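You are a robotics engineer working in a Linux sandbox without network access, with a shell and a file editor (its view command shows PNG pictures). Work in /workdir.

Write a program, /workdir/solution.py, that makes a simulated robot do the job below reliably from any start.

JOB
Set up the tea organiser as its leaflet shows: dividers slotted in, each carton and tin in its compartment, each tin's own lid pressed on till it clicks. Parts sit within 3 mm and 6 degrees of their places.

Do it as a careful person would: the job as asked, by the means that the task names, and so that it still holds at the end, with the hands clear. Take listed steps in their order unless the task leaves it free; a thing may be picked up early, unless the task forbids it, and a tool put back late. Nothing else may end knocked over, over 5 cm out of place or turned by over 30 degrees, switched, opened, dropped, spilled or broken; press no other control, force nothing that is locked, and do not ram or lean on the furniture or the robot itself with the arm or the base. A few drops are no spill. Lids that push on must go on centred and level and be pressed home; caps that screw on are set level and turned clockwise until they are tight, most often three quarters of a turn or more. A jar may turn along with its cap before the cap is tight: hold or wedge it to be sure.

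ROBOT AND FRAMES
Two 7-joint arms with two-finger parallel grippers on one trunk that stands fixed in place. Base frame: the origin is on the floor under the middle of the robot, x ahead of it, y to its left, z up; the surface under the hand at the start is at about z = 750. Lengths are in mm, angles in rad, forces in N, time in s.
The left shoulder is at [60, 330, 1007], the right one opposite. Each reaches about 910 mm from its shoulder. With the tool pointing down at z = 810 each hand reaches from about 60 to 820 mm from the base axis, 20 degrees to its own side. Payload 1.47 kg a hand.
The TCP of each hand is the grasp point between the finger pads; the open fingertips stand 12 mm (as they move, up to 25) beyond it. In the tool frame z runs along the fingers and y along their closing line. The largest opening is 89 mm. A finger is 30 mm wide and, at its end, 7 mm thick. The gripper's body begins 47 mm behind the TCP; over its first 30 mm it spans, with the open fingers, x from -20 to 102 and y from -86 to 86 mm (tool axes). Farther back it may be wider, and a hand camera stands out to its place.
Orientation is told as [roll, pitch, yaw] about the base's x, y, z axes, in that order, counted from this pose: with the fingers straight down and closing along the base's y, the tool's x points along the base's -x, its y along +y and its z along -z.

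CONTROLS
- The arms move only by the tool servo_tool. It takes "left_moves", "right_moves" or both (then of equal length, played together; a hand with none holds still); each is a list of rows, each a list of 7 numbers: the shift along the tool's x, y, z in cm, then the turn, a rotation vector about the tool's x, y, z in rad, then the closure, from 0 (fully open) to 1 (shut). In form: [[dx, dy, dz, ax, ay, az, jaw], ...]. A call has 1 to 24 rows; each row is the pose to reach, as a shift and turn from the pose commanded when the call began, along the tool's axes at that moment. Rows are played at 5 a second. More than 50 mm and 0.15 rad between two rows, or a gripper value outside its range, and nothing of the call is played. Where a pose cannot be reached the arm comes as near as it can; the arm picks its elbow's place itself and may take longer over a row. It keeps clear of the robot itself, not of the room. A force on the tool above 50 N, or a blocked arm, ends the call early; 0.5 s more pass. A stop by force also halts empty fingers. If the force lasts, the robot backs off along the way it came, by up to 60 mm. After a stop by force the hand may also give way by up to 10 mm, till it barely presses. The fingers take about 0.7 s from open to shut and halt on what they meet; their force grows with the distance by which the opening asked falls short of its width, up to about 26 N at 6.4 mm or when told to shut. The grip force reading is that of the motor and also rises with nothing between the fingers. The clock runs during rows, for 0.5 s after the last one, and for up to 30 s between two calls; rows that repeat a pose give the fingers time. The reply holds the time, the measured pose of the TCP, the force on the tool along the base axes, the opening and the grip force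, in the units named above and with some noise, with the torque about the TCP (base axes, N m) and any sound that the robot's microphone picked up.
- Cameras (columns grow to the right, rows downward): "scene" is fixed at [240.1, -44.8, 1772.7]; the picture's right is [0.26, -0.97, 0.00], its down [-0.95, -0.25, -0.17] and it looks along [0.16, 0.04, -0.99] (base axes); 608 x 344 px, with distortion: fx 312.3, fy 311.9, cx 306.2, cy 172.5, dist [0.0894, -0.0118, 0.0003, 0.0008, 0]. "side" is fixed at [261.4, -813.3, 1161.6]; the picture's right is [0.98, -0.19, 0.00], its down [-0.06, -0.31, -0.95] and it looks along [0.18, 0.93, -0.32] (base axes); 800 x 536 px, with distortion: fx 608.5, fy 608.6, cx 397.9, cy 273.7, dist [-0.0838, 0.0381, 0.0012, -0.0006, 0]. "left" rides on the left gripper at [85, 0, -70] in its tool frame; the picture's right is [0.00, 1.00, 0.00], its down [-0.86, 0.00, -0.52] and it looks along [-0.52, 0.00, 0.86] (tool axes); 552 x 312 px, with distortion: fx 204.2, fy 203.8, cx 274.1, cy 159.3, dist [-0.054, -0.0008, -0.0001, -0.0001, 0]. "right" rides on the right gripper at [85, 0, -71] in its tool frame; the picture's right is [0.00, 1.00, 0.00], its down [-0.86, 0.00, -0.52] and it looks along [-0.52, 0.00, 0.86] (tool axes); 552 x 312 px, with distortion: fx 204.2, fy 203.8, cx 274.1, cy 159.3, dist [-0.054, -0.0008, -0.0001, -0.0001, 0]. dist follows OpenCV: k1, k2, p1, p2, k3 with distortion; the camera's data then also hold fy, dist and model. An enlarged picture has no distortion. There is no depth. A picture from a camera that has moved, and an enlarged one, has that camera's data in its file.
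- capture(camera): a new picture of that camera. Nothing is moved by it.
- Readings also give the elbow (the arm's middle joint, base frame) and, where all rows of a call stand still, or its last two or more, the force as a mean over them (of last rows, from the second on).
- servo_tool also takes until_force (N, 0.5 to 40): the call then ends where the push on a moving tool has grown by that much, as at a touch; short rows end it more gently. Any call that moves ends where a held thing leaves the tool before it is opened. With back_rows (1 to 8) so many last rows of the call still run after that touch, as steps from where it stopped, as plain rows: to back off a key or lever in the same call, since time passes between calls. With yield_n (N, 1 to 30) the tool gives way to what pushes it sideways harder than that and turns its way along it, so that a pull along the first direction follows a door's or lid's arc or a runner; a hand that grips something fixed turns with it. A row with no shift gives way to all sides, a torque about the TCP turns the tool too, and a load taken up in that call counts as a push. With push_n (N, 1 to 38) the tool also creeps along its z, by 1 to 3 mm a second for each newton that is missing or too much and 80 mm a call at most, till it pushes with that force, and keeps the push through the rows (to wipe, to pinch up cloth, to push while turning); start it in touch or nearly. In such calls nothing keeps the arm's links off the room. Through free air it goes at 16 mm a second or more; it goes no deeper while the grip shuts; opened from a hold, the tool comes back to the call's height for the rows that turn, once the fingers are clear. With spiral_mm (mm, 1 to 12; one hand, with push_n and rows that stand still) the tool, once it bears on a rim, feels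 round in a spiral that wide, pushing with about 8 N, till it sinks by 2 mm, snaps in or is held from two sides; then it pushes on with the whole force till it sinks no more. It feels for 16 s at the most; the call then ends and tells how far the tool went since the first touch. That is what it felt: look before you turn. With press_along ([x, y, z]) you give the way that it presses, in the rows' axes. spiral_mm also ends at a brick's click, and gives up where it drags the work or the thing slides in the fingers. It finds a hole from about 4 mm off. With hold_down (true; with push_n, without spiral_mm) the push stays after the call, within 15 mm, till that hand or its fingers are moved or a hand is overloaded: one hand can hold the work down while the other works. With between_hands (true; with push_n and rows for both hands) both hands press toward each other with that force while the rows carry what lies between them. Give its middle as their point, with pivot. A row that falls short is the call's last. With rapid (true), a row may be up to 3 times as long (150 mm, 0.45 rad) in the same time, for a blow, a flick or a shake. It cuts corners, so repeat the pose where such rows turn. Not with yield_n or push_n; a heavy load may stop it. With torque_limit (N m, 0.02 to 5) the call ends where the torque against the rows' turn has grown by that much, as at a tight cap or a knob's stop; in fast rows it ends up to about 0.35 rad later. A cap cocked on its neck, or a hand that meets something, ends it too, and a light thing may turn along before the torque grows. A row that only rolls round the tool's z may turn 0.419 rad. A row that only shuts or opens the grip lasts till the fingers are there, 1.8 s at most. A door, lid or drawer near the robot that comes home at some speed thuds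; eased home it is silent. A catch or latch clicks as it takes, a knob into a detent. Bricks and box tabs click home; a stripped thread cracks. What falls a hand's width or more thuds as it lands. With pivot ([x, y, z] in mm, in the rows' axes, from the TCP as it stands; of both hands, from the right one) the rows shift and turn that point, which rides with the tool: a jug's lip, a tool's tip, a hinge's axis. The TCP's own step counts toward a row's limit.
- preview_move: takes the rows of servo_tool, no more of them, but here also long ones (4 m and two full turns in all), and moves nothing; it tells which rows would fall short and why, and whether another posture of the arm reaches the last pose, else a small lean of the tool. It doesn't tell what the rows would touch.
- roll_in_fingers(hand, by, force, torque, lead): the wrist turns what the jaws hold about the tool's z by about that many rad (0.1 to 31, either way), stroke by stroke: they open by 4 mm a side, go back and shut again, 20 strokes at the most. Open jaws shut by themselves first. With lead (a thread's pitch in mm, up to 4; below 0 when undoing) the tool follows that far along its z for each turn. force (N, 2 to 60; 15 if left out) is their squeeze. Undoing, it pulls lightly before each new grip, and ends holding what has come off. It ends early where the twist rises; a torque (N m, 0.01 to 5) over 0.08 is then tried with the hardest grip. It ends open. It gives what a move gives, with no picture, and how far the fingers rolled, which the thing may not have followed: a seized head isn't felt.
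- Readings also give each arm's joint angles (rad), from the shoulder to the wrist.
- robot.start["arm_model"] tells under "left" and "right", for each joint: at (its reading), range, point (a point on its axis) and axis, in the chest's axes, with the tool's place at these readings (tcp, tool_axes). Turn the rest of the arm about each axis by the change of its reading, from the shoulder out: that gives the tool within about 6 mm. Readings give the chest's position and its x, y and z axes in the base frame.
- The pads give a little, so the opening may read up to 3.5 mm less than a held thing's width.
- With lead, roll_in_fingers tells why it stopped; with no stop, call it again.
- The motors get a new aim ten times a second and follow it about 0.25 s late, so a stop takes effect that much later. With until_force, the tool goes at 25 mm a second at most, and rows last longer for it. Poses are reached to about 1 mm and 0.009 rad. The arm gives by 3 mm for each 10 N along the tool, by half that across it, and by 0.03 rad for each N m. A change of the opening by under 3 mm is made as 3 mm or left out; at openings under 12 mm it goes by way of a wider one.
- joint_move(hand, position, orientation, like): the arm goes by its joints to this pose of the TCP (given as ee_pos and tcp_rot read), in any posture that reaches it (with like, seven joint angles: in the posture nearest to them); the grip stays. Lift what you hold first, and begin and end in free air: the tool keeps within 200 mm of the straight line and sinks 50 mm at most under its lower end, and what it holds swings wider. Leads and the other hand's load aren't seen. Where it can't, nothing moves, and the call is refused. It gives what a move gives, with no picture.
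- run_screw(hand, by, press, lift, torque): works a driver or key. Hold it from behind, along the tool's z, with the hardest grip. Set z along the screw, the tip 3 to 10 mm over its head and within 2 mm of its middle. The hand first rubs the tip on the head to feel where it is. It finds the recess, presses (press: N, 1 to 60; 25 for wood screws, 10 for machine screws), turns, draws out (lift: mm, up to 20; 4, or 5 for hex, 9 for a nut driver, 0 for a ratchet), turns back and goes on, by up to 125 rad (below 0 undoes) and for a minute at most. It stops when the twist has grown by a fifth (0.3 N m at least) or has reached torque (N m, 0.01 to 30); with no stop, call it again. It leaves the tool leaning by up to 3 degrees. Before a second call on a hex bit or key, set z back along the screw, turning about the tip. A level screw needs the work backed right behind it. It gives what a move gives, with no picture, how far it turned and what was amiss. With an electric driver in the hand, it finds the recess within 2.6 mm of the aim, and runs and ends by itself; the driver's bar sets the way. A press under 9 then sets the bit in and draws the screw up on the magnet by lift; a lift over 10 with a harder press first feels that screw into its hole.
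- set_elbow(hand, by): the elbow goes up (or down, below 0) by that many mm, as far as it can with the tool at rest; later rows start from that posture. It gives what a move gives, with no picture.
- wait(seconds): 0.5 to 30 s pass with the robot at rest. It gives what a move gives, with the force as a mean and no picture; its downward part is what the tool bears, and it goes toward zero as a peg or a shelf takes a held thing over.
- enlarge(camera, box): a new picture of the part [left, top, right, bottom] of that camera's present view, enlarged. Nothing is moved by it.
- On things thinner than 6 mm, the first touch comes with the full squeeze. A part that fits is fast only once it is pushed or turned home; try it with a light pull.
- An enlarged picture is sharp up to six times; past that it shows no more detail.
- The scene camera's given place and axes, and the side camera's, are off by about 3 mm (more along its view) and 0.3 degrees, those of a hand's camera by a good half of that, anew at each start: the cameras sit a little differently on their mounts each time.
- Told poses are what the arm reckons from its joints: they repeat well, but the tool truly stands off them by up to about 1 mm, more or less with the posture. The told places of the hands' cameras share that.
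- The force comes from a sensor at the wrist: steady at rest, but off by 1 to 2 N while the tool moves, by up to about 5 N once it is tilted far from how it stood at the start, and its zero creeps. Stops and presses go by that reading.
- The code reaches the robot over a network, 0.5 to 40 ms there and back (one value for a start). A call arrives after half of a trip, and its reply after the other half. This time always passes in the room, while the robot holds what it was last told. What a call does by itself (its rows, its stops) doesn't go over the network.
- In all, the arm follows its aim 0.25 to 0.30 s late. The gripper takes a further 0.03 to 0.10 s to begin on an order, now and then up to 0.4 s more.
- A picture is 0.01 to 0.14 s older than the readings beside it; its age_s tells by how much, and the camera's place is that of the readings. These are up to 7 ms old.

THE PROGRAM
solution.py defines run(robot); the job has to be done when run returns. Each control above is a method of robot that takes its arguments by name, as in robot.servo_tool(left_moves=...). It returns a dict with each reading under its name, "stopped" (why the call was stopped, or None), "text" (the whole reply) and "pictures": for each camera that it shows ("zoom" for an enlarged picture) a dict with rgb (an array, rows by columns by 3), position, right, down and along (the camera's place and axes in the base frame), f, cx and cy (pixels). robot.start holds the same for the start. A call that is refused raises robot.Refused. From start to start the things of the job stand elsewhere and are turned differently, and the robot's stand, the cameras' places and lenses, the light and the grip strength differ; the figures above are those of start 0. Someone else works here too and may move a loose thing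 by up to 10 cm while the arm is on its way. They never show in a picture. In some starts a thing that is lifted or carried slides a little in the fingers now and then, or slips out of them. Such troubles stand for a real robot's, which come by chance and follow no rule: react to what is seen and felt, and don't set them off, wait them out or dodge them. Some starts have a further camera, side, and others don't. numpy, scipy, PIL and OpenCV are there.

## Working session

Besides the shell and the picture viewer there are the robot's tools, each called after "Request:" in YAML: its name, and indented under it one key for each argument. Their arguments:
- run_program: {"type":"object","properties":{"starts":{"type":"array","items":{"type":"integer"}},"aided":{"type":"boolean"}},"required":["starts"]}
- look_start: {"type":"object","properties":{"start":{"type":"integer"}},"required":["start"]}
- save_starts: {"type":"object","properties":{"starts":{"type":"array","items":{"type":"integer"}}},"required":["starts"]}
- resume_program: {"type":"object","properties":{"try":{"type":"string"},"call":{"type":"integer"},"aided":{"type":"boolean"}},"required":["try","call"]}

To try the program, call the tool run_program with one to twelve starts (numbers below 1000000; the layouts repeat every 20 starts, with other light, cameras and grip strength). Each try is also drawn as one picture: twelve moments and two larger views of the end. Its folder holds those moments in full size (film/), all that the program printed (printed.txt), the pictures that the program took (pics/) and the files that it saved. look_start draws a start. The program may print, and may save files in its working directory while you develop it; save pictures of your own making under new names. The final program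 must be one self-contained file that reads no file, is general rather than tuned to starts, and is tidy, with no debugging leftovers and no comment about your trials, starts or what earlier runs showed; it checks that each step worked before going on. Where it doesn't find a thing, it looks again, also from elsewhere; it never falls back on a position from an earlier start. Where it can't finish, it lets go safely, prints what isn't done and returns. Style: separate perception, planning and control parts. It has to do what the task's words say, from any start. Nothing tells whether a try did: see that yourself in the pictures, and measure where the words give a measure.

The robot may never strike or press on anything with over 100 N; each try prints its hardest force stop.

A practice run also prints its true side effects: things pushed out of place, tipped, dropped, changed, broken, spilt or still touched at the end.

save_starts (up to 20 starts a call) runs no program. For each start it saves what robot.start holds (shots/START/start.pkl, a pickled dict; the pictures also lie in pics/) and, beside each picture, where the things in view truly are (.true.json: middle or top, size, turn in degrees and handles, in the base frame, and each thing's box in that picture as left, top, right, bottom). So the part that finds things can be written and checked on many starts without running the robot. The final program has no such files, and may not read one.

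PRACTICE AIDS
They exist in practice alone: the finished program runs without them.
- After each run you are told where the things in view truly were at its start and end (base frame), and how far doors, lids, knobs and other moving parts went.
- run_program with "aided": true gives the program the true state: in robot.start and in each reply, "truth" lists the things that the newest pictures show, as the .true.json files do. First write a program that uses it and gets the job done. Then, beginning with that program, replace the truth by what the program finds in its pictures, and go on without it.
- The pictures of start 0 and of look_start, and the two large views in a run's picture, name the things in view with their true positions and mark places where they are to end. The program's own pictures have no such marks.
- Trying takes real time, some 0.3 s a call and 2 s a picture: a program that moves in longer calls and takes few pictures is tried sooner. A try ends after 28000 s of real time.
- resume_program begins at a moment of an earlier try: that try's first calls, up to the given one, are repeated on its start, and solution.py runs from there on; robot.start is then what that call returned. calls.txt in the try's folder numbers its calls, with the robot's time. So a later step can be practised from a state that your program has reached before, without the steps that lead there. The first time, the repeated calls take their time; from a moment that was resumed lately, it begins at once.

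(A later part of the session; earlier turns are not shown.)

Request:
run_program:
  starts: [141,142,143,144,145,146]

```text
start 141: the program ran to its end; ended at 723 s after 476 calls; force stops 0; side effects: none; picture: runs/086_start141/film.png
truly, at the start (base frame, mm): tea organiser middle [541.0, -5.0, 771.0], turned -91.0 degrees; long divider middle [421.0, -1.0, 772.0], turned -95.0 degrees; short divider middle [351.0, 5.0, 772.0], turned -95.0 degrees; short divider middle [386.0, 2.0, 772.0], turned -95.0 degrees; red tea tin middle [464.0, -177.0, 783.0], turned -50.0 degrees; green tea tin middle [375.0, -176.0, 783.0], turned 131.0 degrees; blue tea tin middle [567.0, -198.0, 783.0], turned -113.0 degrees; sugar carton middle [521.0, 168.0, 794.0], turned 111.0 degrees; stirrer carton middle [714.0, 187.0, 806.0], turned 94.0 degrees; sweetener carton middle [427.0, 225.0, 784.0], turned -127.0 degrees; red tin lid middle [694.0, -50.0, 755.0], turned -104.0 degrees; green tin lid middle [666.0, -161.0, 755.0], turned -109.0 degrees; blue tin lid middle [685.0, 46.0, 755.0], turned -8.0 degrees; large paper cup middle [393.0, 340.0, 796.0], turned -43.0 degrees; medium paper cup middle [553.0, 315.0, 789.0], turned -70.0 degrees; divider stand middle [386.0, 2.0, 757.0], turned -95.0 degrees
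truly, at the end (base frame, mm): tea organiser middle [542.0, -5.0, 771.0], turned -91.0 degrees; long divider middle [542.0, -5.0, 774.0], turned -91.0 degrees; short divider middle [542.0, -37.0, 774.0], turned 179.0 degrees; short divider middle [543.0, 28.0, 774.0], turned 179.0 degrees; red tea tin middle [511.0, 61.0, 789.0], turned -90.0 degrees; green tea tin middle [509.0, -4.0, 789.0], turned -91.0 degrees; blue tea tin middle [508.0, -71.0, 789.0], turned -91.0 degrees; sugar carton middle [575.0, 59.0, 800.0], turned 89.0 degrees; stirrer carton middle [574.0, -6.0, 812.0], turned 0.0 degrees; sweetener carton middle [573.0, -71.0, 790.0], turned 179.0 degrees; red tin lid middle [511.0, 61.0, 819.0], turned -52.0 degrees; green tin lid middle [509.0, -4.0, 819.0], turned -87.0 degrees; blue tin lid middle [508.0, -71.0, 819.0], turned -137.0 degrees; small paper cup middle [388.0, 460.0, 780.0], turned -43.0 degrees; large paper cup middle [393.0, 340.0, 796.0], turned -43.0 degrees; large paper cup middle [393.0, 595.0, 783.0], turned 47.0 degrees

start 142: the program ran to its end; ended at 764 s after 491 calls; force stops 0; side effects: none; picture: runs/086_start142/film.png
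truly, at the start (base frame, mm): tea organiser middle [526.0, 31.0, 771.0], turned -96.0 degrees; long divider middle [410.0, 5.0, 772.0], turned -92.0 degrees; short divider middle [340.0, 7.0, 772.0], turned -92.0 degrees; short divider middle [375.0, 6.0, 772.0], turned -92.0 degrees; red tea tin middle [480.0, -159.0, 783.0], turned 94.0 degrees; green tea tin middle [369.0, -147.0, 783.0], turned -56.0 degrees; blue tea tin middle [638.0, -185.0, 783.0], turned -25.0 degrees; sugar carton middle [702.0, 191.0, 794.0], turned -129.0 degrees; stirrer carton middle [622.0, 204.0, 806.0], turned 85.0 degrees; sweetener carton middle [390.0, 187.0, 784.0], turned 144.0 degrees; red tin lid middle [694.0, -41.0, 755.0], turned -60.0 degrees; green tin lid middle [410.0, -247.0, 755.0], turned -6.0 degrees; blue tin lid middle [679.0, 80.0, 755.0], turned -143.0 degrees; large paper cup middle [393.0, 340.0, 796.0], turned -43.0 degrees; divider stand middle [375.0, 6.0, 757.0], turned -92.0 degrees; medium paper cup middle [553.0, 315.0, 789.0], turned -70.0 degrees
truly, at the end (base frame, mm): tea organiser middle [527.0, 32.0, 771.0], turned -96.0 degrees; long divider middle [527.0, 32.0, 774.0], turned -96.0 degrees; short divider middle [524.0, -1.0, 774.0], turned -7.0 degrees; short divider middle [531.0, 64.0, 774.0], turned -6.0 degrees; red tea tin middle [503.0, 100.0, 789.0], turned -96.0 degrees; green tea tin middle [495.0, 35.0, 789.0], turned -96.0 degrees; blue tea tin middle [487.0, -30.0, 789.0], turned -96.0 degrees; sugar carton middle [566.0, 92.0, 800.0], turned 174.0 degrees; stirrer carton middle [559.0, 27.0, 812.0], turned 84.0 degrees; sweetener carton middle [552.0, -37.0, 790.0], turned 174.0 degrees; red tin lid middle [503.0, 100.0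, 819.0], turned -6.0 degrees; green tin lid middle [495.0, 35.0, 819.0], turned 18.0 degrees; blue tin lid middle [487.0, -30.0, 819.0], turned -173.0 degrees; small paper cup middle [388.0, 460.0, 780.0], turned -43.0 degrees; large paper cup middle [393.0, 340.0, 796.0], turned -43.0 degrees; large paper cup middle [393.0, 595.0, 783.0], turned 47.0 degrees

start 143: the program ran to its end; ended at 792 s after 520 calls; force stops 0; side effects: none; picture: runs/086_start143/film.png
truly, at the start (base frame, mm): tea organiser middle [451.0, 6.0, 771.0], turned -89.0 degrees; long divider middle [333.0, -1.0, 772.0], turned -86.0 degrees; short divider middle [263.0, -5.0, 772.0], turned -86.0 degrees; short divider middle [298.0, -3.0, 772.0], turned -86.0 degrees; red tea tin middle [360.0, -234.0, 783.0], turned -143.0 degrees; green tea tin middle [262.0, -174.0, 783.0], turned -96.0 degrees; blue tea tin middle [456.0, -212.0, 783.0], turned 134.0 degrees; sugar carton middle [459.0, 225.0, 794.0], turned -97.0 degrees; stirrer carton middle [587.0, 186.0, 806.0], turned -79.0 degrees; sweetener carton middle [311.0, 191.0, 784.0], turned 6.0 degrees; red tin lid middle [546.0, -263.0, 755.0], turned 92.0 degrees; green tin lid middle [607.0, -115.0, 755.0], turned -42.0 degrees; blue tin lid middle [599.0, 101.0, 755.0], turned 156.0 degrees; medium paper cup middle [453.0, 315.0, 789.0], turned -70.0 degrees; large paper cup middle [293.0, 340.0, 796.0], turned -43.0 degrees; small paper cup middle [560.0, 290.0, 780.0], turned 98.0 degrees
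truly, at the end (base frame, mm): tea organiser middle [451.0, 6.0, 771.0], turned -89.0 degrees; long divider middle [451.0, 6.0, 774.0], turned -89.0 degrees; short divider middle [452.0, -27.0, 774.0], turned -179.0 degrees; short divider middle [451.0, 38.0, 774.0], turned 1.0 degrees; red tea tin middle [419.0, 71.0, 789.0], turned -90.0 degrees; green tea tin middle [419.0, 5.0, 789.0], turned -89.0 degrees; blue tea tin middle [420.0, -61.0, 789.0], turned -89.0 degrees; sugar carton middle [483.0, 70.0, 800.0], turned -89.0 degrees; stirrer carton middle [484.0, 6.0, 812.0], turned -89.0 degrees; sweetener carton middle [483.0, -59.0, 790.0], turned 1.0 degrees; red tin lid middle [419.0, 71.0, 819.0], turned 131.0 degrees; green tin lid middle [419.0, 5.0, 819.0], turned -19.0 degrees; blue tin lid middle [420.0, -61.0, 819.0], turned 133.0 degrees; medium paper cup middle [413.0, 410.0, 789.0], turned -43.0 degrees; small paper cup middle [288.0, 460.0, 780.0], turned -43.0 degrees; large paper cup middle [293.0, 340.0, 796.0], turned -43.0 degrees

start 144: the program ran to its end; ended at 777 s after 508 calls; force stops 0; side effects: none; picture: runs/086_start144/film.png
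truly, at the start (base frame, mm): tea organiser middle [503.0, -50.0, 771.0], turned -90.0 degrees; long divider middle [367.0, -78.0, 772.0], turned -97.0 degrees; short divider middle [298.0, -69.0, 772.0], turned -97.0 degrees; short divider middle [332.0, -74.0, 772.0], turned -97.0 degrees; red tea tin middle [443.0, -235.0, 783.0], turned -85.0 degrees; green tea tin middle [367.0, -257.0, 783.0], turned 167.0 degrees; blue tea tin middle [558.0, -206.0, 783.0], turned -10.0 degrees; sugar carton middle [334.0, 86.0, 794.0], turned -142.0 degrees; stirrer carton middle [529.0, 141.0, 806.0], turned 87.0 degrees; sweetener carton middle [325.0, 179.0, 784.0], turned -127.0 degrees; red tin lid middle [609.0, 122.0, 755.0], turned 167.0 degrees; green tin lid middle [597.0, -296.0, 755.0], turned -38.0 degrees; blue tin lid middle [431.0, 149.0, 755.0], turned -167.0 degrees; large paper cup middle [343.0, 290.0, 796.0], turned -43.0 degrees; medium paper cup middle [503.0, 265.0, 789.0], turned -70.0 degrees; medium paper cup middle [463.0, 360.0, 789.0], turned -43.0 degrees
truly, at the end (base frame, mm): tea organiser middle [503.0, -50.0, 771.0], turned -90.0 degrees; long divider middle [503.0, -49.0, 774.0], turned -90.0 degrees; short divider middle [503.0, -82.0, 774.0], turned 180.0 degrees; short divider middle [504.0, -17.0, 774.0], turned 180.0 degrees; red tea tin middle [471.0, 15.0, 789.0], turned -90.0 degrees; green tea tin middle [470.0, -50.0, 789.0], turned -89.0 degrees; blue tea tin middle [469.0, -114.0, 789.0], turned -90.0 degrees; sugar carton middle [536.0, 15.0, 800.0], turned -90.0 degrees; stirrer carton middle [536.0, -50.0, 812.0], turned 90.0 degrees; sweetener carton middle [535.0, -115.0, 790.0], turned -180.0 degrees; red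 tin lid middle [471.0, 15.0, 819.0], turned 152.0 degrees; green tin lid middle [470.0, -50.0, 819.0], turned -9.0 degrees; blue tin lid middle [469.0, -114.0, 819.0], turned 170.0 degrees; small paper cup middle [338.0, 410.0, 780.0], turned -43.0 degrees; large paper cup middle [343.0, 545.0, 783.0], turned 47.0 degrees; large paper cup middle [343.0, 290.0, 796.0], turned -43.0 degrees

start 145: the program ran to its end; ended at 737 s after 501 calls; force stops 0; side effects: none; picture: runs/086_start145/film.png
truly, at the start (base frame, mm): tea organiser middle [438.0, 8.0, 771.0], turned -83.0 degrees; long divider middle [320.0, -71.0, 772.0], turned -90.0 degrees; short divider middle [250.0, -72.0, 772.0], turned -90.0 degrees; short divider middle [285.0, -71.0, 772.0], turned -90.0 degrees; red tea tin middle [393.0, -162.0, 783.0], turned -34.0 degrees; green tea tin middle [261.0, -205.0, 783.0], turned -130.0 degrees; blue tea tin middle [494.0, -212.0, 783.0], turned -25.0 degrees; sugar carton middle [512.0, 201.0, 794.0], turned -80.0 degrees; stirrer carton middle [587.0, 105.0, 806.0], turned 39.0 degrees; sweetener carton middle [329.0, 211.0, 784.0], turned 38.0 degrees; red tin lid middle [611.0, -88.0, 755.0], turned -65.0 degrees; green tin lid middle [604.0, -210.0, 755.0], turned -14.0 degrees; blue tin lid middle [587.0, 6.0, 755.0], turned 2.0 degrees; medium paper cup middle [453.0, 315.0, 789.0], turned -70.0 degrees; small paper cup middle [560.0, 290.0, 780.0], turned 98.0 degrees; large paper cup middle [293.0, 340.0, 796.0], turned -43.0 degrees
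truly, at the end (base frame, mm): tea organiser middle [438.0, 9.0, 771.0], turned -83.0 degrees; long divider middle [438.0, 9.0, 774.0], turned -83.0 degrees; short divider middle [443.0, -23.0, 774.0], turned -173.0 degrees; short divider middle [434.0, 41.0, 774.0], turned -173.0 degrees; red tea tin middle [398.0, 70.0, 789.0], turned -83.0 degrees; green tea tin middle [406.0, 5.0, 789.0], turned -83.0 degrees; blue tea tin middle [415.0, -60.0, 789.0], turned -83.0 degrees; sugar carton middle [463.0, 77.0, 800.0], turned -83.0 degrees; stirrer carton middle [471.0, 12.0, 812.0], turned 7.0 degrees; sweetener carton middle [478.0, -52.0, 790.0], turned 7.0 degrees; red tin lid middle [398.0, 70.0, 819.0], turned -37.0 degrees; green tin lid middle [406.0, 5.0, 819.0], turned 16.0 degrees; blue tin lid middle [415.0, -60.0, 819.0], turned -14.0 degrees; medium paper cup middle [413.0, 410.0, 789.0], turned -43.0 degrees; small paper cup middle [288.0, 460.0, 780.0], turned -43.0 degrees; large paper cup middle [293.0, 340.0, 796.0], turned -43.0 degrees

start 146: the program ran to its end; ended at 801 s after 529 calls; force stops 0; side effects: none; picture: runs/086_start146/film.png
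truly, at the start (base frame, mm): tea organiser middle [518.0, -39.0, 771.0], turned -90.0 degrees; long divider middle [368.0, -3.0, 772.0], turned -76.0 degrees; short divider middle [301.0, -20.0, 772.0], turned -76.0 degrees; short divider middle [335.0, -12.0, 772.0], turned -76.0 degrees; red tea tin middle [406.0, -203.0, 783.0], turned -61.0 degrees; green tea tin middle [302.0, -221.0, 783.0], turned -90.0 degrees; blue tea tin middle [524.0, -234.0, 783.0], turned -178.0 degrees; sugar carton middle [451.0, 147.0, 794.0], turned -56.0 degrees; stirrer carton middle [650.0, -81.0, 806.0], turned 123.0 degrees; sweetener carton middle [362.0, 151.0, 784.0], turned 171.0 degrees; red tin lid middle [654.0, 41.0, 755.0], turned 97.0 degrees; green tin lid middle [607.0, -230.0, 755.0], turned 83.0 degrees; blue tin lid middle [559.0, 122.0, 755.0], turned -155.0 degrees; large paper cup middle [343.0, 290.0, 796.0], turned -43.0 degrees; medium paper cup middle [503.0, 265.0, 789.0], turned -70.0 degrees; small paper cup middle [610.0, 240.0, 780.0], turned 98.0 degrees
truly, at the end (base frame, mm): tea organiser middle [521.0, -38.0, 771.0], turned -91.0 degrees; long divider middle [521.0, -38.0, 774.0], turned -91.0 degrees; short divider middle [521.0, -70.0, 774.0], turned 179.0 degrees; short divider middle [522.0, -5.0, 774.0], turned -1.0 degrees; red tea tin middle [490.0, 27.0, 789.0], turned -90.0 degrees; green tea tin middle [490.0, -38.0, 789.0], turned -90.0 degrees; blue tea tin middle [488.0, -103.0, 789.0], turned -91.0 degrees; sugar carton middle [555.0, 26.0, 800.0], turned -91.0 degrees; stirrer carton middle [553.0, -39.0, 812.0], turned 89.0 degrees; sweetener carton middle [553.0, -104.0, 790.0], turned 179.0 degrees; red tin lid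 middle [490.0, 27.0, 821.0], turned 89.0 degrees; green tin lid middle [490.0, -38.0, 819.0], turned 105.0 degrees; blue tin lid middle [488.0, -103.0, 819.0], turned -156.0 degrees; small paper cup middle [338.0, 410.0, 780.0], turned -43.0 degrees; large paper cup middle [343.0, 545.0, 783.0], turned 47.0 degrees; large paper cup middle [343.0, 290.0, 796.0], turned -43.0 degrees
```

```bash
cd /workdir && cat runs/086_start14*/printed.txt; grep -n -i -E "click|thud|stopped" runs/086_start146/calls.txt | head -40; tail -60 runs/086_start146/calls.txt | cut -c1-220
```

```text
470 708.4 s servo_tool
471 710.2 s servo_tool
472 712.4 s servo_tool
473 713.9 s servo_tool
474 715.0 s servo_tool
475 716.4 s servo_tool
476 717.4 s servo_tool
477 719.1 s servo_tool
478 722.0 s servo_tool
479 723.3 s servo_tool
480 724.9 s servo_tool
481 724.9 s enlarge
482 725.1 s enlarge
483 727.1 s servo_tool
484 729.4 s joint_move
485 730.7 s servo_tool
486 730.8 s enlarge
487 732.0 s servo_tool
488 738.8 s servo_tool
489 738.8 s enlarge
490 740.0 s servo_tool
491 741.4 s servo_tool
492 743.0 s servo_tool
493 748.5 s servo_tool
494 750.1 s servo_tool
495 750.1 s enlarge
496 750.2 s enlarge
497 750.3 s enlarge
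498 751.5 s servo_tool
499 751.6 s enlarge
500 757.0 s servo_tool
501 758.8 s servo_tool
502 761.0 s servo_tool
503 763.2 s servo_tool
504 763.2 s enlarge
505 763.2 s enlarge
506 763.4 s enlarge
507 768.9 s servo_tool
508 770.6 s servo_tool
509 772.8 s servo_tool
510 774.0 s servo_tool
511 774.9 s servo_tool
512 776.3 s servo_tool
513 777.2 s servo_tool
514 779.0 s servo_tool
515 782.4 s servo_tool
516 783.7 s servo_tool
517 785.3 s servo_tool
518 785.3 s enlarge
519 785.5 s enlarge
520 786.6 s servo_tool
521 787.9 s joint_move
522 787.9 s enlarge
523 791.2 s joint_move
524 791.2 s enlarge
525 792.4 s servo_tool
526 795.4 s joint_move
527 796.5 s servo_tool
528 796.6 s enlarge
529 800.9 s joint_move
```

```bash
cd /workdir && cat src/f_job.py
```

```text
from e_control import *
# ======================================================================================
# The job
# ======================================================================================

MOVES_PER_PART = 24
STAND_LEEWAY = 46.0           # how far the stand may be shifted in all
HOVER = {'divider': RIM - FLOOR + 3.0, 'lid': TRANSIT - TABLE - FLOOR - LID_SEAT}


def hover(part):
    """How high over its seat a part is lined up."""
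    return UP * HOVER.get(part.kind, RIM - FLOOR + 10.0)


def around(part, margin):
    return part.pose @ part.shape.corners(margin)


class Job:
    def __init__(self, robot):
        self.robot, self.scene = robot, Scene()
        self.hands = [Hand(robot, 'right'), Hand(robot, 'left')]
        self.arms = [hand.arm for hand in self.hands]
        self.plan = None          # by which the part in hand was taken
        self.failed = []          # the tool poses of grips that did not work
        self.moves, self.searches = Counter(), Counter()      # how many each part has taken
        self.stand_moved = 0.0    # how far the hands have shifted the stand

    def hand_of(self, arm):
        return self.hands[self.arms.index(arm)]

    def other(self, hand):
        return self.hands[1 - self.hands.index(hand)]

    def loaded_hand(self):
        return next((hand for hand in self.hands if hand.part), None)

    def hand_for(self, arm):
        """The hand of that arm, once the other one is out of its way."""
        hand = self.hand_of(arm)
        self.other(hand).park()
        return hand

    def hand_near(self, point):
        """The hand that holds a part, else the one that is best placed to look at the point."""
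        def effort(hand):
            return np.linalg.norm(point - hand.arm.shoulder) + 150 * hand.parked - 1000 * bool(hand.part)

        return self.hand_for(min(self.hands, key=effort).arm)

    # ---- The first look at the table ----------------------------------------------------

    def overview(self):
        """Views of the whole table, by camera: from the scene's, and from two places for each hand."""
        for hand in self.hands:
            hand.park()
        whole = View(self.robot.start['pictures']['scene'])
        box = frame_around(whole, whole.project(grid((210, 760), (-360, 330), [TABLE + 30]).reshape(-1, 3)))
        views = {None: [View(self.robot.enlarge(camera='scene', box=box)['pictures']['zoom'])]}
        for hand in self.hands:
            side, views[hand] = hand.arm.side, []
            self.hand_for(hand.arm)
            for x, y, yaw in ((470, 270, -np.pi / 2), (275, 110, 0.0)):
                hand.travel(tool_pose(x, y * side, 1060, yaw * side))
                views[hand].append(hand.look())
        for hand, taken in views.items():
            for view in taken:
                view.table_tone = view.measure_table_tone()
            if hand:
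                hand.table_tone = taken[-1].table_tone
        return views

    def calibrate(self, hand):
        """Looks at the organiser from its four sides, which corrects the camera's mounting."""
        organiser = self.scene.organiser
        self.hand_for(hand.arm)
        yaws = organiser.pose.yaw + np.arange(4) * np.pi / 2
        poses = [hand.arm.nearest_pose(tool_pose(*organiser.pose.p[:2], TABLE + 175, yaw) @ (40, 0, 0), yaw)
                 for yaw in yaws]
        views = []
        for pose in sorted(poses, key=hand.arm.spin, reverse=hand.arm.spin(hand.aim) > 0):
            hand.travel(pose)
            hand.move(pose)
            views.append(hand.look(around(organiser, 4)))
        correction, fit = calibrate(organiser.shape, organiser.pose, views)
        if fit.support < 0.8:
            raise Setback('the organiser is not where it was seen')
        hand.correction, organiser.pose = correction, fit.pose.levelled(TABLE)
        return views

    def hunt(self, part, views):
        """Searches the views for a part, and adds views from all over the table till it shows."""
        lookouts = [(arm, np.array([x, y * arm.side, TABLE]))
                    for x, y in ((640, 150), (380, 260)) for arm in self.arms]
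        while not self.scene.find(part, views):
            if not lookouts:
                raise Setback(f'the {part.name} was not found')
            arm, point = lookouts.pop(0)
            views += self.look_around(self.hand_for(arm), point)

    def confirm(self, part, views):
        """Searches on till a look from close by bears out where the part was found."""
        for _ in range(3):
            close_views = self.look_around(self.hand_near(part.pose.p), part.pose.p)
            if self.scene.sight(part, close_views):
                return
            views += close_views
            self.hunt(part, views)
        raise Setback(f'the {part.name} was not found')

    def survey(self):
        """Finds all parts and whatever else stands on the table."""
        scene = self.scene
        for part in scene.parts:
            part.pose = None
        taken = self.overview()
        views = sum(taken.values(), [])
        scene.find_table(views)
        self.hunt(scene.organiser, views)
        close_views = []
        for hand in self.hands[::-1]:
            close_views += self.calibrate(hand)
            remount(taken[hand], hand.correction)
        align(taken[None][0], scene.organiser)
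        standing = scene.of_kind('stand', 'lid', 'tin', 'carton')
        for part in sorted(standing, key=lambda part: part.colour == 'white'):
            self.hunt(part, views)
            if part.colour == 'white':            # so is much else, such as cups and leaflets
                self.confirm(part, views)
        scene.find_dividers(views)
        if not scene.find_front(views + close_views):
            raise Setback('the name plate was not found')
        scene.map_clutter(views)

    # ---- Keeping track of the parts -----------------------------------------------------

    @staticmethod
    def look_around(hand, point, half_width=150, turned=0.0):
        """Views of the table around the point, from three sides."""
        frame = point * (1, 1, 0) + grid(*[(-half_width, half_width)] * 2, [TABLE + 30]).reshape(-1, 3)
        if not hand.part:
            hand.rise(HIGH)
            hand.set_opening(FULL_OPENING)
        views = []
        for spin in np.array([2.1, 0.0, -2.1]) * np.sign(hand.arm.spin(hand.aim) or 1):
            hand.travel(hand.arm.lookout(point, spin + turned))
            views.append(hand.look(frame))
        return views

    def look_near(self, part):
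        """Searches round the part's place, each time from other sides.  Returns whether it is there."""
        scene, point = self.scene, part.pose @ part.shape.middle
        turned = (0.0, 0.6, -0.6)[self.searches[part] % 3]
        self.searches[part] += 1
        views, area = self.look_around(self.hand_near(point), point, 150, turned), point[:2] + [[-130], [130]]
        if not scene.refind(part, views, area):
            return False
        part.doubted = False
        scene.recheck(scene.known(part, scene.organiser), views, area)
        return True

    def look_for(self, part):
        """Finds a part that has been moved or has fallen: near its last place, or else where views of
        the whole table suggest."""
        last_pose, last_holder = part.pose, part.holder
        if self.look_near(part):
            return
        self.scene.refind(part, sum(self.overview().values(), []), WORK_AREA, least_support=0.0)
        if not self.look_near(part):
            self.scene.move(part, last_pose)
            part.holder = last_holder
            raise Setback('it was not found')

    def watch(self, hand, part):
        """Takes a close look at a part, which has to be about where it is expected."""
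        expected, view = around(part, 0), hand.look(around(part, 10))
        if not self.scene.sight(part, [view]) or np.linalg.norm(around(part, 0) - expected, axis=1).max() > 6:
            part.doubted = True
            raise Setback('it is not where it was seen')
        return view

    def check(self, hand, part):
        """Sees how a part sits in the organiser.  With both seen from one spot, the arm's error drops out."""
        organiser = self.scene.organiser
        self.scene.sight(organiser, [hand.look(around(organiser, 5))])
        part.doubted = not self.scene.sight(part, [hand.look(around(part, 8))])

    def read_tin(self, hand, tin):
        """Looks at the tin's wall from one side after another till an end of its label shows."""
        sightings = []
        while not tin.label_read:
            view = self.watch(hand, tin)
            sightings.append((view, tin.pose.p))
            yaw, certain = read_label(sightings, self.scene.solids(tin))
            tin.pose, tin.label_read = Pose.level(*tin.pose.p, yaw), certain or len(sightings) > 5
            if not tin.label_read:
                rays = [(view.camera.p - foot)[:2] for view, foot in sightings]
                sides = [hand.arm.nearest_pose(tin.pose.p, yaw + np.pi / 2 + end)
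                         for end in (-LABEL_SPAN, LABEL_SPAN)]
                hand.travel(min(sides, key=lambda pose: max(pose.R[:2, 0] @ ray for ray in rays)))

    def inspect(self, parts):
        """Looks at the organiser from all round, and at those of the parts that others do not hide."""
        organiser = self.scene.organiser
        views = self.look_around(self.hand_near(organiser.pose.p), organiser.pose.p, 110)
        if not self.scene.sight(organiser, views):
            self.look_for(organiser)
        filled = any(part.kind == 'carton' for part in parts)
        for part in parts:
            if part.pose and not (part.kind == 'divider' and filled):
                part.doubted = not self.scene.sight(part, views)

    # ---- Taking an upright part to its place --------------------------------------------

    def reach_for(self, part, plan, start):
        """Brings the plan's hand high over the start of its way to the part."""
        hand = self.hand_for(plan.arm)
        hand.travel(start)
        if not hand.near(start.at_height(hand.pose.p[2]), 10.0):
            self.failed.append(part.pose @ plan.grip)
            raise Setback(f'the {hand.name} hand does not get there')
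        return hand

    def take(self, hand, part, plan):
        if part.kind == 'divider':
            hand.tare()
        try:
            hand.grasp(part, part.pose, plan)
        except Setback:
            part.doubted = True
            self.failed.append(part.pose @ plan.grip)
            raise
        self.plan, part.pose, part.holder = plan, None, None
        for each in self.hands:
            each.clicked = False
        if part.kind == 'divider' and not hand.lift_free():
            self.let_go(hand)
            raise Setback('it is stuck')

    def heard_click(self):
        """Whether something has clicked since a part was last taken."""
        return any(hand.clicked for hand in self.hands)

    def let_go(self, hand):
        """Opens the hand and lifts it clear.  Where its part has come to rest has yet to be seen."""
        part = hand.part
        part.pose, part.doubted = hand.release(self.plan.width), True
        hand.rise(hand.safe_height(hand.aim))

    @staticmethod
    def measure_load(hand):
        """Finds the held part in the fingers."""
        shape, held = hand.part.shape, hand.pose @ hand.load
        if shape.kind == 'divider':
            ends = grid((-100, -15), (-8, 8), (5, 9)), grid((60, 100), (-12, 12), (5, 9))
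            frames = [hand.pose @ end.reshape(-1, 3) for end in ends]
        else:
            frames = [held @ shape.corners(8)]
        if shape.kind == 'carton':
            shape = squeezed(shape, hand.load.R[1], hand.width)
        fit = locate_held(shape, held, hand.pose, [hand.look(frame, at_load=True) for frame in frames])
        if fit.support > 0.5:
            hand.load = hand.pose.inverse() @ fit.pose

    def seat_pose(self, hand):
        """The pose of the tool with its part in the seat."""
        return hand.part.home.pose @ self.plan.seat @ hand.load.inverse()

    def sighted_seat_pose(self, hand):
        """The same, after a new look at the part's home."""
        home = hand.part.home
        if not self.scene.sight(home, [hand.look(around(home, 5))]):
            self.look_for(home)
            raise Setback(f'the {home.name} is not where it was seen')
        return self.seat_pose(hand)

    def bring_over(self, hand):
        """Carries the held part to just over its home, and sees how it lies in the fingers by then."""
        above = hover(hand.part)
        hand.carry(self.seat_pose(hand).shifted(above), self.scene)
        self.measure_load(hand)
        goal = self.sighted_seat_pose(hand).shifted(above)
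        if hand.pose.p[2] > goal.p[2] + 8:
            hand.steer(lambda: hand.pose.twist_to(goal.at_height(hand.pose.p[2])), 1.0)
            if hand.lower(goal.p[2]):
                raise Setback('it met something on the way down')
            self.measure_load(hand)

    def put(self, hand, nearly_there=False):
        """Lines the held part up by eye and lowers it into its seat.  Returns how high it stays.
        A lid stops just short, or it might click before it is home."""
        part = hand.part
        if nearly_there:
            hand.steer(lambda: hand.pose.twist_to(self.seat_pose(hand).shifted(10 * UP)), 0.5, 26.0)
        else:
            self.bring_over(hand)
            hand.steer(lambda: hand.pose.twist_to(self.sighted_seat_pose(hand).shifted(hover(part))),
                       {'divider': 0.25, 'lid': 0.45}.get(part.kind, 0.7), part.shape.size[0] / 2)
        seated = self.seat_pose(hand).p[2]
        if part.kind == 'divider':
            hand.sink(seated)
        elif not hand.lower(seated + 10, 10 if part.kind == 'lid' else None):
            hand.lower(seated + (1.5 if part.kind == 'lid' else -8), 6, 3.0)
        height = hand.pose.p[2] - seated
        if (height > 8 and hand.lift_free()) if part.kind == 'divider' else height > 4:
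            raise Setback('it does not go in')
        return height

    @staticmethod
    def point_at(hand, part, room):
        """Brings the shut fingers down to the middle of the part's top, from at least so high over it.
        Returns the tool's height at which they touch the part if it is in its seat."""
        top = part.pose.p[2] + part.shape.size[2] + fingertip(0)
        hand.rise(top + room)
        hand.set_opening(0)
        hand.move(tool_pose(*part.pose.p[:2], hand.aim.p[2], hand.aim.yaw))
        hand.lower(top + 1.5, 10, 3.0)
        return top

    def press_lid(self, hand, lid):
        """Presses on the lid till it has clicked, and with force to spare, as it sinks home only then."""
        self.point_at(hand, lid, 12)
        for force in (30, 40):
            hand.push(force)
            if self.heard_click():
                self.scene.close(lid)
                return

    def press_divider(self, hand, divider, height):
        """Presses down a divider that was let go so high over its seat, and feels whether it is home."""
        top = self.point_at(hand, divider, height + 12)
        hand.push(15)
        if hand.pose.p[2] > top + 2:
            divider.holder = None
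            raise Setback('it sticks in its grooves')

    def move_to_seat(self, hand, part, plan):
        """Picks the part up and leaves it in its seat.  If it is nearly there, it is not lifted out."""
        inside = part.holder is self.scene.organiser
        hand.set_opening(plan.opening)
        hand.lower((part.pose @ plan.grip).p[2] + GRIP_DEPTH[part.kind] + 10)
        self.watch(hand, part)
        self.take(hand, part, plan)
        try:
            height = self.put(hand, inside and hand.near(self.seat_pose(hand), 20))
        except Setback:
            if not hand.holding or (part.kind == 'lid' and not part.home.done):
                raise
            height = self.put(hand)
        hand.release(plan.width)
        part.pose, part.holder, part.doubted = part.home.pose @ plan.seat, part.home, True
        if part.kind == 'divider' and height > 2:
            self.press_divider(hand, part, height)

    def bring_home(self, part, plan):
        hand = self.reach_for(part, plan, part.pose @ plan.grip)
        if part.label_unknown:
            return self.read_tin(hand, part)
        if part.holder is self.scene.organiser:
            self.check(hand, part)
        else:
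            self.watch(hand, part)
        if part.doubted or (part.done and part.at_home(1.6, 0.06)):
            return
        if not (part.kind == 'lid' and part.holder is part.home and self.heard_click()):
            self.move_to_seat(hand, part, plan)
        if part.kind == 'lid':
            self.press_lid(hand, part)
        hand.rise(HIGH)
        hand.set_opening(FULL_OPENING)
        self.check(hand, part if part.pose else part.home)

    # ---- Standing up a part that has fallen ---------------------------------------------

    def slide(self, part, shift):
        """Draws a part along by the shift, and sees how far it came.  Returns whether there was a way."""
        if shift is None or not (plan := plan_drag(self.scene, part, shift, self.arms)):
            return False
        arm, start = plan
        hand = self.hand_for(arm)
        hand.travel(start)
        hand.drag(start.p[2], shift)
        self.scene.move(part, part.pose.shifted(shift))
        self.look_for(part)
        return True

    def open_up(self, part):
        """Makes room for the fingers round a part: slides it out, or else the stand a little way off."""
        stand, before = self.scene.stand, self.scene.stand.pose.p
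        if self.slide(part, way_out(self.scene, part, self.arms)):
            return
        try:
            if not self.slide(stand, way_aside(self.scene, part, STAND_LEEWAY - self.stand_moved)):
                raise Setback('the fingers cannot get at it')
        finally:
            self.stand_moved += np.linalg.norm(stand.pose.p - before)

    def rescue(self, part):
        """Takes a part however it lies, or first makes that possible."""
        plan = plan_rescue(self.scene, part, self.arms, self.failed)
        part.doubted = True
        if plan is None:
            return self.open_up(part)
        start = (part.pose @ plan.grip).backed(45)
        hand = self.reach_for(part, plan, start)
        hand.set_opening(plan.opening)
        if hand.lower(start.p[2]):
            self.failed.append(part.pose @ plan.grip)
            raise Setback('the hand met something on the way down')
        self.take(hand, part, plan)

    def hand_over(self, giver, taker):
        """Passes the held part to the other hand, which grips it from the part's top."""
        plan, offers = plan_handover(giver.part.shape, self.plan, taker.arm)
        giver.rise(giver.safe_height(giver.aim))
        taker.set_opening(plan.opening)
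        for offer in offers:
            waiting = {giver: (offer @ self.plan.grip).backed(90), taker: (offer @ plan.grip).backed(90)}
            if all(hand.swing_to(pose) for hand, pose in waiting.items()):
                break
        else:
            raise Setback('the hands cannot meet')
        try:
            giver.move(offer @ self.plan.grip)
            taker.move((offer @ plan.grip).backed(40))
            taker.grasp(giver.part, giver.pose @ giver.load, plan)
            giver.release(self.plan.width, APPROACH_GAP)
            self.plan = plan
        finally:
            empty = taker if giver.part else giver
            empty.move(waiting[empty])

    def set_down(self, hand):
        """Puts the held part on a free spot of the table, upright if the grip allows."""
        goal = plan_set_down(self.scene, hand.part, self.plan, hand.pose)
        if goal is None:
            raise Setback('there is no room to set it down')
        hand.carry(goal, self.scene)
        if not hand.lower(goal.p[2] + 12):
            hand.lower(goal.p[2] - 6, 8, 5.0)
        self.let_go(hand)

    def put_aside(self, hand):
        """Sets the held part down, by way of the other hand if only that can stand it up.
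        A carton would not bear the squeeze of two hands: it is laid down for a better grip."""
        if hand.part.kind != 'carton' and not stands_up(self.plan.grip, self.plan.width):
            with suppress(Setback):
                self.hand_over(hand, self.other(hand))
            hand = self.hand_for(self.plan.arm)
            hand.travel(hand.arm.pose_at(MEETING, 0.0))
        self.set_down(hand)

    # ---- The order of work --------------------------------------------------------------

    def make_room(self, part):
        """Takes the tallest carton out again, if the part next to it is too far off to stay as it is."""
        part.hemmed_in = True
        if not part.done:
            tallest = max(self.scene.of_kind('carton'), key=lambda carton: carton.shape.size[2])
            self.rescue(tallest if tallest.holder is part.holder else part)

    def next_move(self, part):
        """Does what the part needs next."""
        hand = self.loaded_hand()
        if hand and not hand.holding:
            self.let_go(hand)
        elif hand:
            self.put_aside(hand)
        elif part.doubted:
            self.look_for(part)
        elif part.upright and (plan := plan_move(self.scene, part, self.arms, self.failed)):
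            self.bring_home(part, plan)
        elif part.holder is self.scene.organiser:
            self.make_room(part)
        else:
            self.rescue(part)

    def finish(self, parts):
        """Works on the parts in their order till all are done.  Before all else it clears up doubts,
        and closes a tin that has its lid lying on it.  Returns whether it had to take hold of any."""
        def urgency(part):
            return part.doubted, part.kind == 'lid' and part.holder is part.home

        trouble, last_plan = 'it does not stay in its place', self.plan
        while not all(part.done for part in parts):
            part = max((part for part in parts if not part.done), key=urgency)
            self.moves[part] += 1
            if self.moves[part] > MOVES_PER_PART:
                raise Setback(f'{part.name}: {trouble}')
            try:
                self.next_move(part)
            except Setback as setback:
                trouble = setback
        return self.plan is not last_plan

    def work(self):
        try:
            self.survey()
        except Setback:
            self.survey()
        parts = []
        for step in self.scene.steps:
            parts += step
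            while self.finish(parts):
                self.inspect(parts)

    def stand_back(self):
        """Puts down whatever is still held, and takes the hands out of the way."""
        for hand in sorted(self.hands, key=lambda hand: hand.part is None):
            with suppress(Setback):
                if hand.holding:
                    self.set_down(hand)
            with suppress(Setback):
                if hand.holding:
                    hand.lower(TABLE)
            with suppress(Setback):
                if hand.part:
                    self.let_go(hand)
                hand.park()


def run(robot):
    job = Job(robot)
    try:
        job.work()
    except Setback as setback:
        left = [part.name for step in job.scene.steps for part in step if not part.done]
        print(f'Stopped ({setback}). Not done: {", ".join(left) or "the last check"}.')
    job.stand_back()
```

View /workdir/runs/086_start146/film.png

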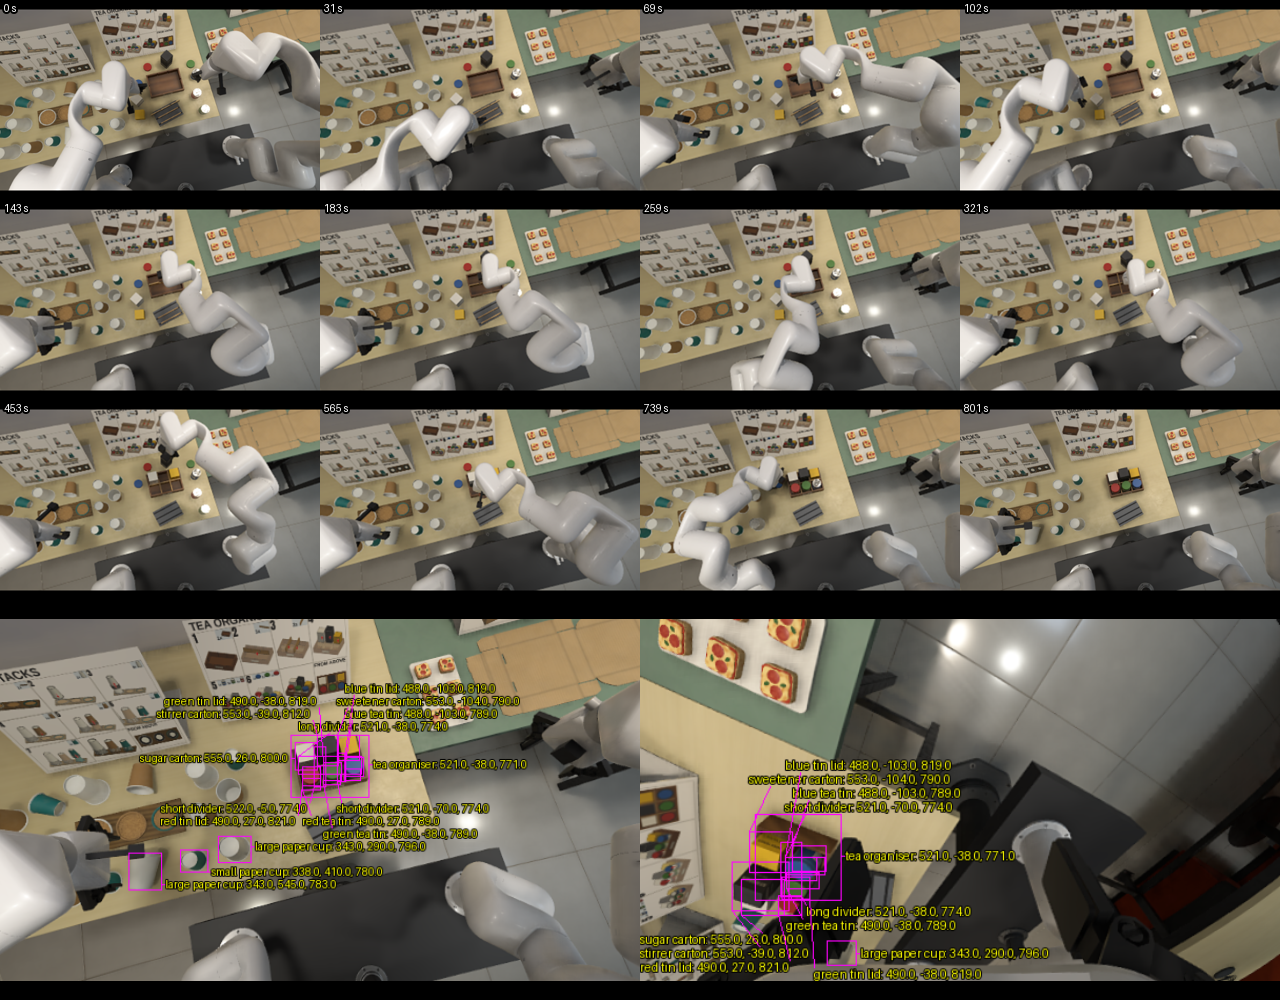

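```bash
cd /workdir && cat src/e_control.py; sed -n 405,484p runs/086_start146/calls.txt | tr '\n' ';'; ls runs/086_start146 runs/086_start146/pics | head -30
```

```text
from d_planning import *
# ======================================================================================
# Control
# ======================================================================================

ROWS_PER_SECOND, MAX_ROWS = 5, 24
ROW_UNITS = np.array([0.1, 0.1, 0.1, 1, 1, 1])            # rows tell shifts in cm
EMPTY_PACE, LOADED_PACE = (210.0, 0.7), (75.0, 0.45)      # mm/s and rad/s
SWING_ROOM = 85.0                                         # for a hand that tilts as it goes by the joints


class Setback(Exception):
    """A move did not work as planned."""


class Hand:
    """One arm with its gripper and camera."""

    def __init__(self, robot, name):
        self.robot, self.name = robot, name
        self.arm = Arm(1 if name == 'left' else -1)
        self.clicked = False                       # whether a click was heard while it moved
        self.read(robot.start)
        self.zero = self.wrench
        self.aim = self.pose                       # the commanded pose, which the rows count from
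        self.opening = FULL_OPENING
        self.part, self.load = None, None          # the part that it took, and its pose in the tool frame
        self.least_width = 0.0                     # any less between the fingers, and the part is gone
        self.parked = False
        self.correction = np.zeros(6)
        self.table_tone = None
        self.start_view = View(robot.start['pictures'][name])
        self.mount = self.pose.inverse() @ self.start_view.told

    # ---- Sensing ------------------------------------------------------------------------

    def read(self, reply):
        def value(key):
            return np.array(reply[f'{self.name}_{key}'], float)

        axes = Rotation.from_euler('xyz', value('tcp_rot')).as_matrix() @ POINTING_DOWN
        self.pose, self.width = Pose(value('ee_pos'), axes), float(value('grip_width'))
        self.wrench, self.joints = np.r_[value('contact_force'), value('moment')], value('joint angles')
        self.clicked |= 'snap' in reply.get('text', '')

    def feel(self):
        """The force and the torque on the tool at rest, as a mean, counted from the last tare."""
        readings = []
        for _ in range(3):
            self.read(self.robot.wait(seconds=0.5))
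            readings.append(self.wrench)
        self.check_load()
        return np.mean(readings, axis=0) - self.zero

    def tare(self):
        self.zero = self.zero + self.feel()

    @property
    def holding(self):
        return self.part is not None and self.width > self.least_width

    def check_load(self):
        if self.part and not self.holding:
            raise Setback('it slipped out of the fingers')

    def near(self, pose, tolerance=2.0):
        return np.abs(pose.twist_to(self.pose) * [1, 1, 1, 100, 100, 100]).max() < tolerance

    def bulk(self):
        """Points all through the hand and over what it holds, in the tool frame."""
        points = hand_points(self.width)
        return np.vstack([points, self.load @ self.part.shape.points]) if self.part else points

    def look(self, points=None, at_load=False):
        """A picture from the hand's camera; with points, enlarged around them."""
        if points is None:
            picture = self.robot.capture(camera=self.name)['pictures'][self.name]
        else:
            box = frame_around(self.start_view, self.start_view.project(points, self.pose @ self.mount))
            picture = self.robot.enlarge(camera=self.name, box=box)['pictures']['zoom']
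        boxes = hand_boxes(self.width, camera=False, fingers=not (at_load and self.part.kind == 'divider'))
        blockers = [Solid.box(*box).placed(self.pose, 1.0) for box in boxes]
        if self.part and not at_load:
            blockers += [solid.placed(self.pose @ self.load, 0.7) for solid in self.part.shape.solids]
        return View(picture, self.pose @ self.mount, self.correction, blockers, self.table_tone)

    # ---- Moving through free air --------------------------------------------------------

    def follow(self, poses, speed=None, **options):
        """Goes straight from pose to pose, as far as it reaches.  Returns whether a force stopped it."""
        pace = LOADED_PACE if self.part else EMPTY_PACE
        waypoints, last = [], self.aim
        for pose in poses:
            twist = last.twist_to(pose)
            seconds = max(np.linalg.norm(twist[:3]) / (speed or pace[0]), np.linalg.norm(twist[3:]) / pace[1])
            count = int(seconds * ROWS_PER_SECOND) + 1
            waypoints += [last.nudged(twist * k / count) for k in range(1, count + 1)]
            last = pose
        closure = float(np.clip(1 - self.opening / FULL_OPENING, 0, 1))
        self.parked = False
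        while waypoints:
            batch, waypoints = waypoints[:MAX_ROWS], waypoints[MAX_ROWS:]
            rows = [[*map(float, self.aim.twist_to(pose) * ROW_UNITS), closure] for pose in batch]
            try:
                reply = self.robot.servo_tool(**{f'{self.name}_moves': rows}, **options)
            except self.robot.Refused as refusal:
                raise Setback(f'the {self.name} arm refused a move') from refusal
            self.read(reply)
            short = reply['stopped'] or 'out of reach' in reply['text']
            self.aim = self.pose if short else batch[-1]
            if 'left the tool' in (reply['stopped'] or ''):
                self.least_width = np.inf
            self.check_load()
            if short:
                return bool(reply['stopped'])
        return False

    def move(self, *poses):
        if self.follow([*poses, poses[-1]]):
            raise Setback(f'the {self.name} arm met something')

    def rise(self, height):
        if self.aim.p[2] < height - 1:
            self.move(self.aim.at_height(height))

    def swing_to(self, pose, lift=0.0):
        """Goes by the joints to the pose, or to so far over it.  Returns whether there was a way."""
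        end, angles = pose.shifted(UP * lift), Rotation.from_matrix(pose.R @ POINTING_DOWN).as_euler('xyz')
        try:
            self.read(self.robot.joint_move(hand=self.name, position=end.p.tolist(),
                                            orientation=angles.tolist(), like=self.arm.posture(pose)))
        except self.robot.Refused:
            return False
        self.aim, self.parked = end if self.near(end) else self.pose, False
        self.check_load()
        return True

    def safe_height(self, pose):
        """The height from which the hand may go by the joints, when it is turned like the pose."""
        return HIGH + max(0.0, -(self.bulk() @ pose.R[2]).min() - 26)

    def travel(self, goal):
        """Goes over everything on the table to the pose, or to a safe height above it.
        Where the upper arm has to roll far, the hand tilts and sinks on the way, so it goes higher."""
        goal = goal.at_height(max(goal.p[2], self.safe_height(goal)))
        room = SWING_ROOM * (abs(self.arm.posture(goal)[2] - self.joints[2]) > 0.8)
        self.rise(self.safe_height(self.aim) + room)
        lift = self.safe_height(goal) + room - goal.p[2]
        if lift > 1 and self.swing_to(goal, lift):
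            self.move(goal)
        elif not self.swing_to(goal):
            self.move(*self.arm.route(self.aim, goal, self.safe_height))

    def carry(self, goal, scene):
        """Takes the load to above the pose, no higher than what stands under its way calls for."""
        route = plan_carry(scene, self.part, self.bulk(), self.arm, self.aim, goal)
        self.move(route[0], *route)
        if not self.near(route[-1]):
            self.travel(route[-1])
            self.move(route[-1])
        if not self.near(route[-1], 10.0):
            raise Setback(f'the {self.name} hand does not get there')

    def park(self):
        if not self.parked:
            self.travel(self.arm.pose_at(self.arm.rest, self.arm.spin(self.aim)))
        self.parked = True

    def steer(self, misfit, tolerance, lever=60.0):
        """Corrects the pose till misfit(), a twist, leaves all within lever of the TCP within tolerance.
        The arm ignores small steps, so each correction backs off first in what is to change."""
        tries = np.zeros(2)
        while True:
            error = misfit()
            turned = (abs(error[3:]) - (0.012, 0.012, 0)).max()
            off = np.array([abs(error[:3] * (1, 1, 0.3)).max(), lever * turned])
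            needed = off >= tolerance * (1 + tries / 12)
            if not needed.any():
                return
            if tries.max() >= 10:
                raise Setback(f'the {self.name} hand does not come to its aim')
            gains = needed * np.where(off > 1.0, 1.0, np.maximum(1 / (tries + 1.5), 0.35))
            tries += needed
            goal = self.aim.nudged(error * np.repeat(gains, 3))
            self.move(goal.nudged(np.array([0, 0, -5.0 * needed[0], 0, 0, 0.04 * needed[1]])), goal)

    # ---- Moving into touch --------------------------------------------------------------

    def lower(self, height, speed=None, force=4.0):
        """Goes straight down to the height, or till it touches.  Returns whether it touched."""
        return self.follow([self.aim.at_height(height)], speed, until_force=force)

    def sink(self, height):
        """Goes slowly down to about the height, past light touches that give way.
        Where the load binds, the tool turns about the load's middle the way that the torque drives it."""
        self.tare()
        pivot = Pose(self.load @ self.part.shape.middle)
        for _ in range(8):
            before = self.pose.p[2]
            self.lower(height - 2.0, 7)
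            if self.pose.p[2] < height + 2.0:
                return
            torque = self.feel()[3:] @ self.pose.R[:, 1]
            if abs(torque) > 0.07:
                self.move(self.aim @ pivot @ Pose(R=turn([0, 0.02 * np.sign(torque), 0])) @ pivot.inverse())
            elif self.pose.p[2] > before - 0.7:
                return

    def lift_free(self):
        """Lifts the load a little, and sets it back if more comes up with it.  Returns whether it is free."""
        start = self.aim
        self.move(start.shifted(8 * UP))
        free = self.feel()[2] > -1.5
        if not free:
            self.move(start)
        return free

    def push(self, force):
        """Presses down with the force and lets up again.  Under load the arm springs away from its
        shoulder, which would drag the work along, so it aims toward the shoulder by as much."""
        outward = turn(UP * self.arm.bearing(self.aim.p))[:, 0]
        self.follow([self.aim.shifted(-(15 + force) * (UP + 0.3 * outward))], 12, until_force=force)

    def drag(self, height, shift):
        """Bears lightly on what the shut fingers meet at about the height, and draws it along."""
        self.set_opening(0)
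        if not self.lower(height + 8):
            self.lower(height - 6, 8, 3.0)
        if abs(self.pose.p[2] - height) < 5:
            bearing = self.aim.shifted(-4 * UP)
            self.follow([bearing, *[bearing.shifted(shift)] * 2], 30)

    # ---- Gripping -----------------------------------------------------------------------

    def set_opening(self, opening):
        self.opening = float(np.clip(opening, 0, FULL_OPENING))
        self.follow([self.aim] * 2)

    def grasp(self, part, pose, plan):
        """Comes along the tool's axis at the part, which is at the pose, and closes on it."""
        goal, start = pose @ plan.grip, self.aim
        self.steer(lambda: self.pose.twist_to(goal) * (1, 1, 0, 1, 1, 1), 0.6)
        left = self.pose.twist_to(goal)[2]
        touched = self.follow([self.aim.backed(-left)], until_force=4.0)
        if self.pose.twist_to(goal)[2] > 3.0:
            self.move(start)
            raise Setback('the fingers did not get to it')
        if touched:
            self.move(self.aim.backed(0.8))
        load = self.pose.inverse() @ pose
        self.set_opening(0)
        if not -3.5 < self.width - plan.width < 2.5 or self.width < 1.0:
            self.set_opening(plan.opening)
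            self.move(start)
            raise Setback('the fingers did not close on it')
        self.part, self.load, self.least_width = part, load, self.width / 2

    def release(self, width, gap=RELEASE_GAP):
        """Opens the fingers by the gap beyond the width.  Returns where the part then should be."""
        pose = self.pose @ self.load
        self.part, self.load = None, None
        self.set_opening(max(width + 2 * gap, 14))
        return pose
405 606.5 s servo_tool;406 606.5 s enlarge;407 606.6 s enlarge;408 607.9 s servo_tool;409 607.9 s enlarge;410 610.0 s servo_tool;411 612.6 s servo_tool;412 613.8 s servo_tool;413 615.1 s servo_tool;414 616.5 s servo_tool;415 616.5 s enlarge;416 616.7 s enlarge;417 617.8 s servo_tool;418 620.8 s joint_move;419 620.8 s enlarge;420 623.8 s joint_move;421 623.9 s enlarge;422 627.1 s joint_move;423 627.1 s enlarge;424 631.5 s joint_move;425 631.6 s enlarge;426 632.8 s servo_tool;427 639.6 s servo_tool;428 639.6 s enlarge;429 640.9 s servo_tool;430 642.1 s servo_tool;431 643.4 s servo_tool;432 645.1 s servo_tool;433 650.6 s servo_tool;434 652.3 s servo_tool;435 652.4 s enlarge;436 652.4 s enlarge;437 652.6 s enlarge;438 653.9 s servo_tool;439 653.9 s enlarge;440 655.2 s servo_tool;441 655.2 s enlarge;442 660.6 s servo_tool;443 662.2 s servo_tool;444 664.4 s servo_tool;445 665.5 s servo_tool;446 666.5 s servo_tool;447 668.0 s servo_tool;448 669.0 s servo_tool;449 670.8 s servo_tool;450 673.5 s servo_tool;451 674.9 s servo_tool;452 676.4 s servo_tool;453 676.5 s enlarge;454 676.7 s enlarge;455 678.6 s servo_tool;456 681.2 s joint_move;457 684.2 s joint_move;458 684.2 s enlarge;459 686.3 s servo_tool;460 693.1 s servo_tool;461 693.1 s enlarge;462 694.5 s servo_tool;463 696.1 s servo_tool;464 701.5 s servo_tool;465 701.5 s enlarge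;466 701.5 s enlarge;467 701.7 s enlarge;468 702.9 s servo_tool;469 703.0 s enlarge;470 708.4 s servo_tool;471 710.2 s servo_tool;472 712.4 s servo_tool;473 713.9 s servo_tool;474 715.0 s servo_tool;475 716.4 s servo_tool;476 717.4 s servo_tool;477 719.1 s servo_tool;478 722.0 s servo_tool;479 723.3 s servo_tool;480 724.9 s servo_tool;481 724.9 s enlarge;482 725.1 s enlarge;483 727.1 s servo_tool;484 729.4 s joint_move;runs/086_start146:
calls.txt
film
film.png
pics
printed.txt
solution.py

runs/086_start146/pics:
000_left.json
000_left.png
000_right.json
000_right.png
000_scene.json
000_scene.png
000_side.json
000_side.png
003_zoom.json
003_zoom.png
006_right.json
006_right.png
009_right.json
009_right.png
013_left.json
013_left.png
016_left.json
016_left.png
021_zoom.json
021_zoom.png
026_zoom.json
```

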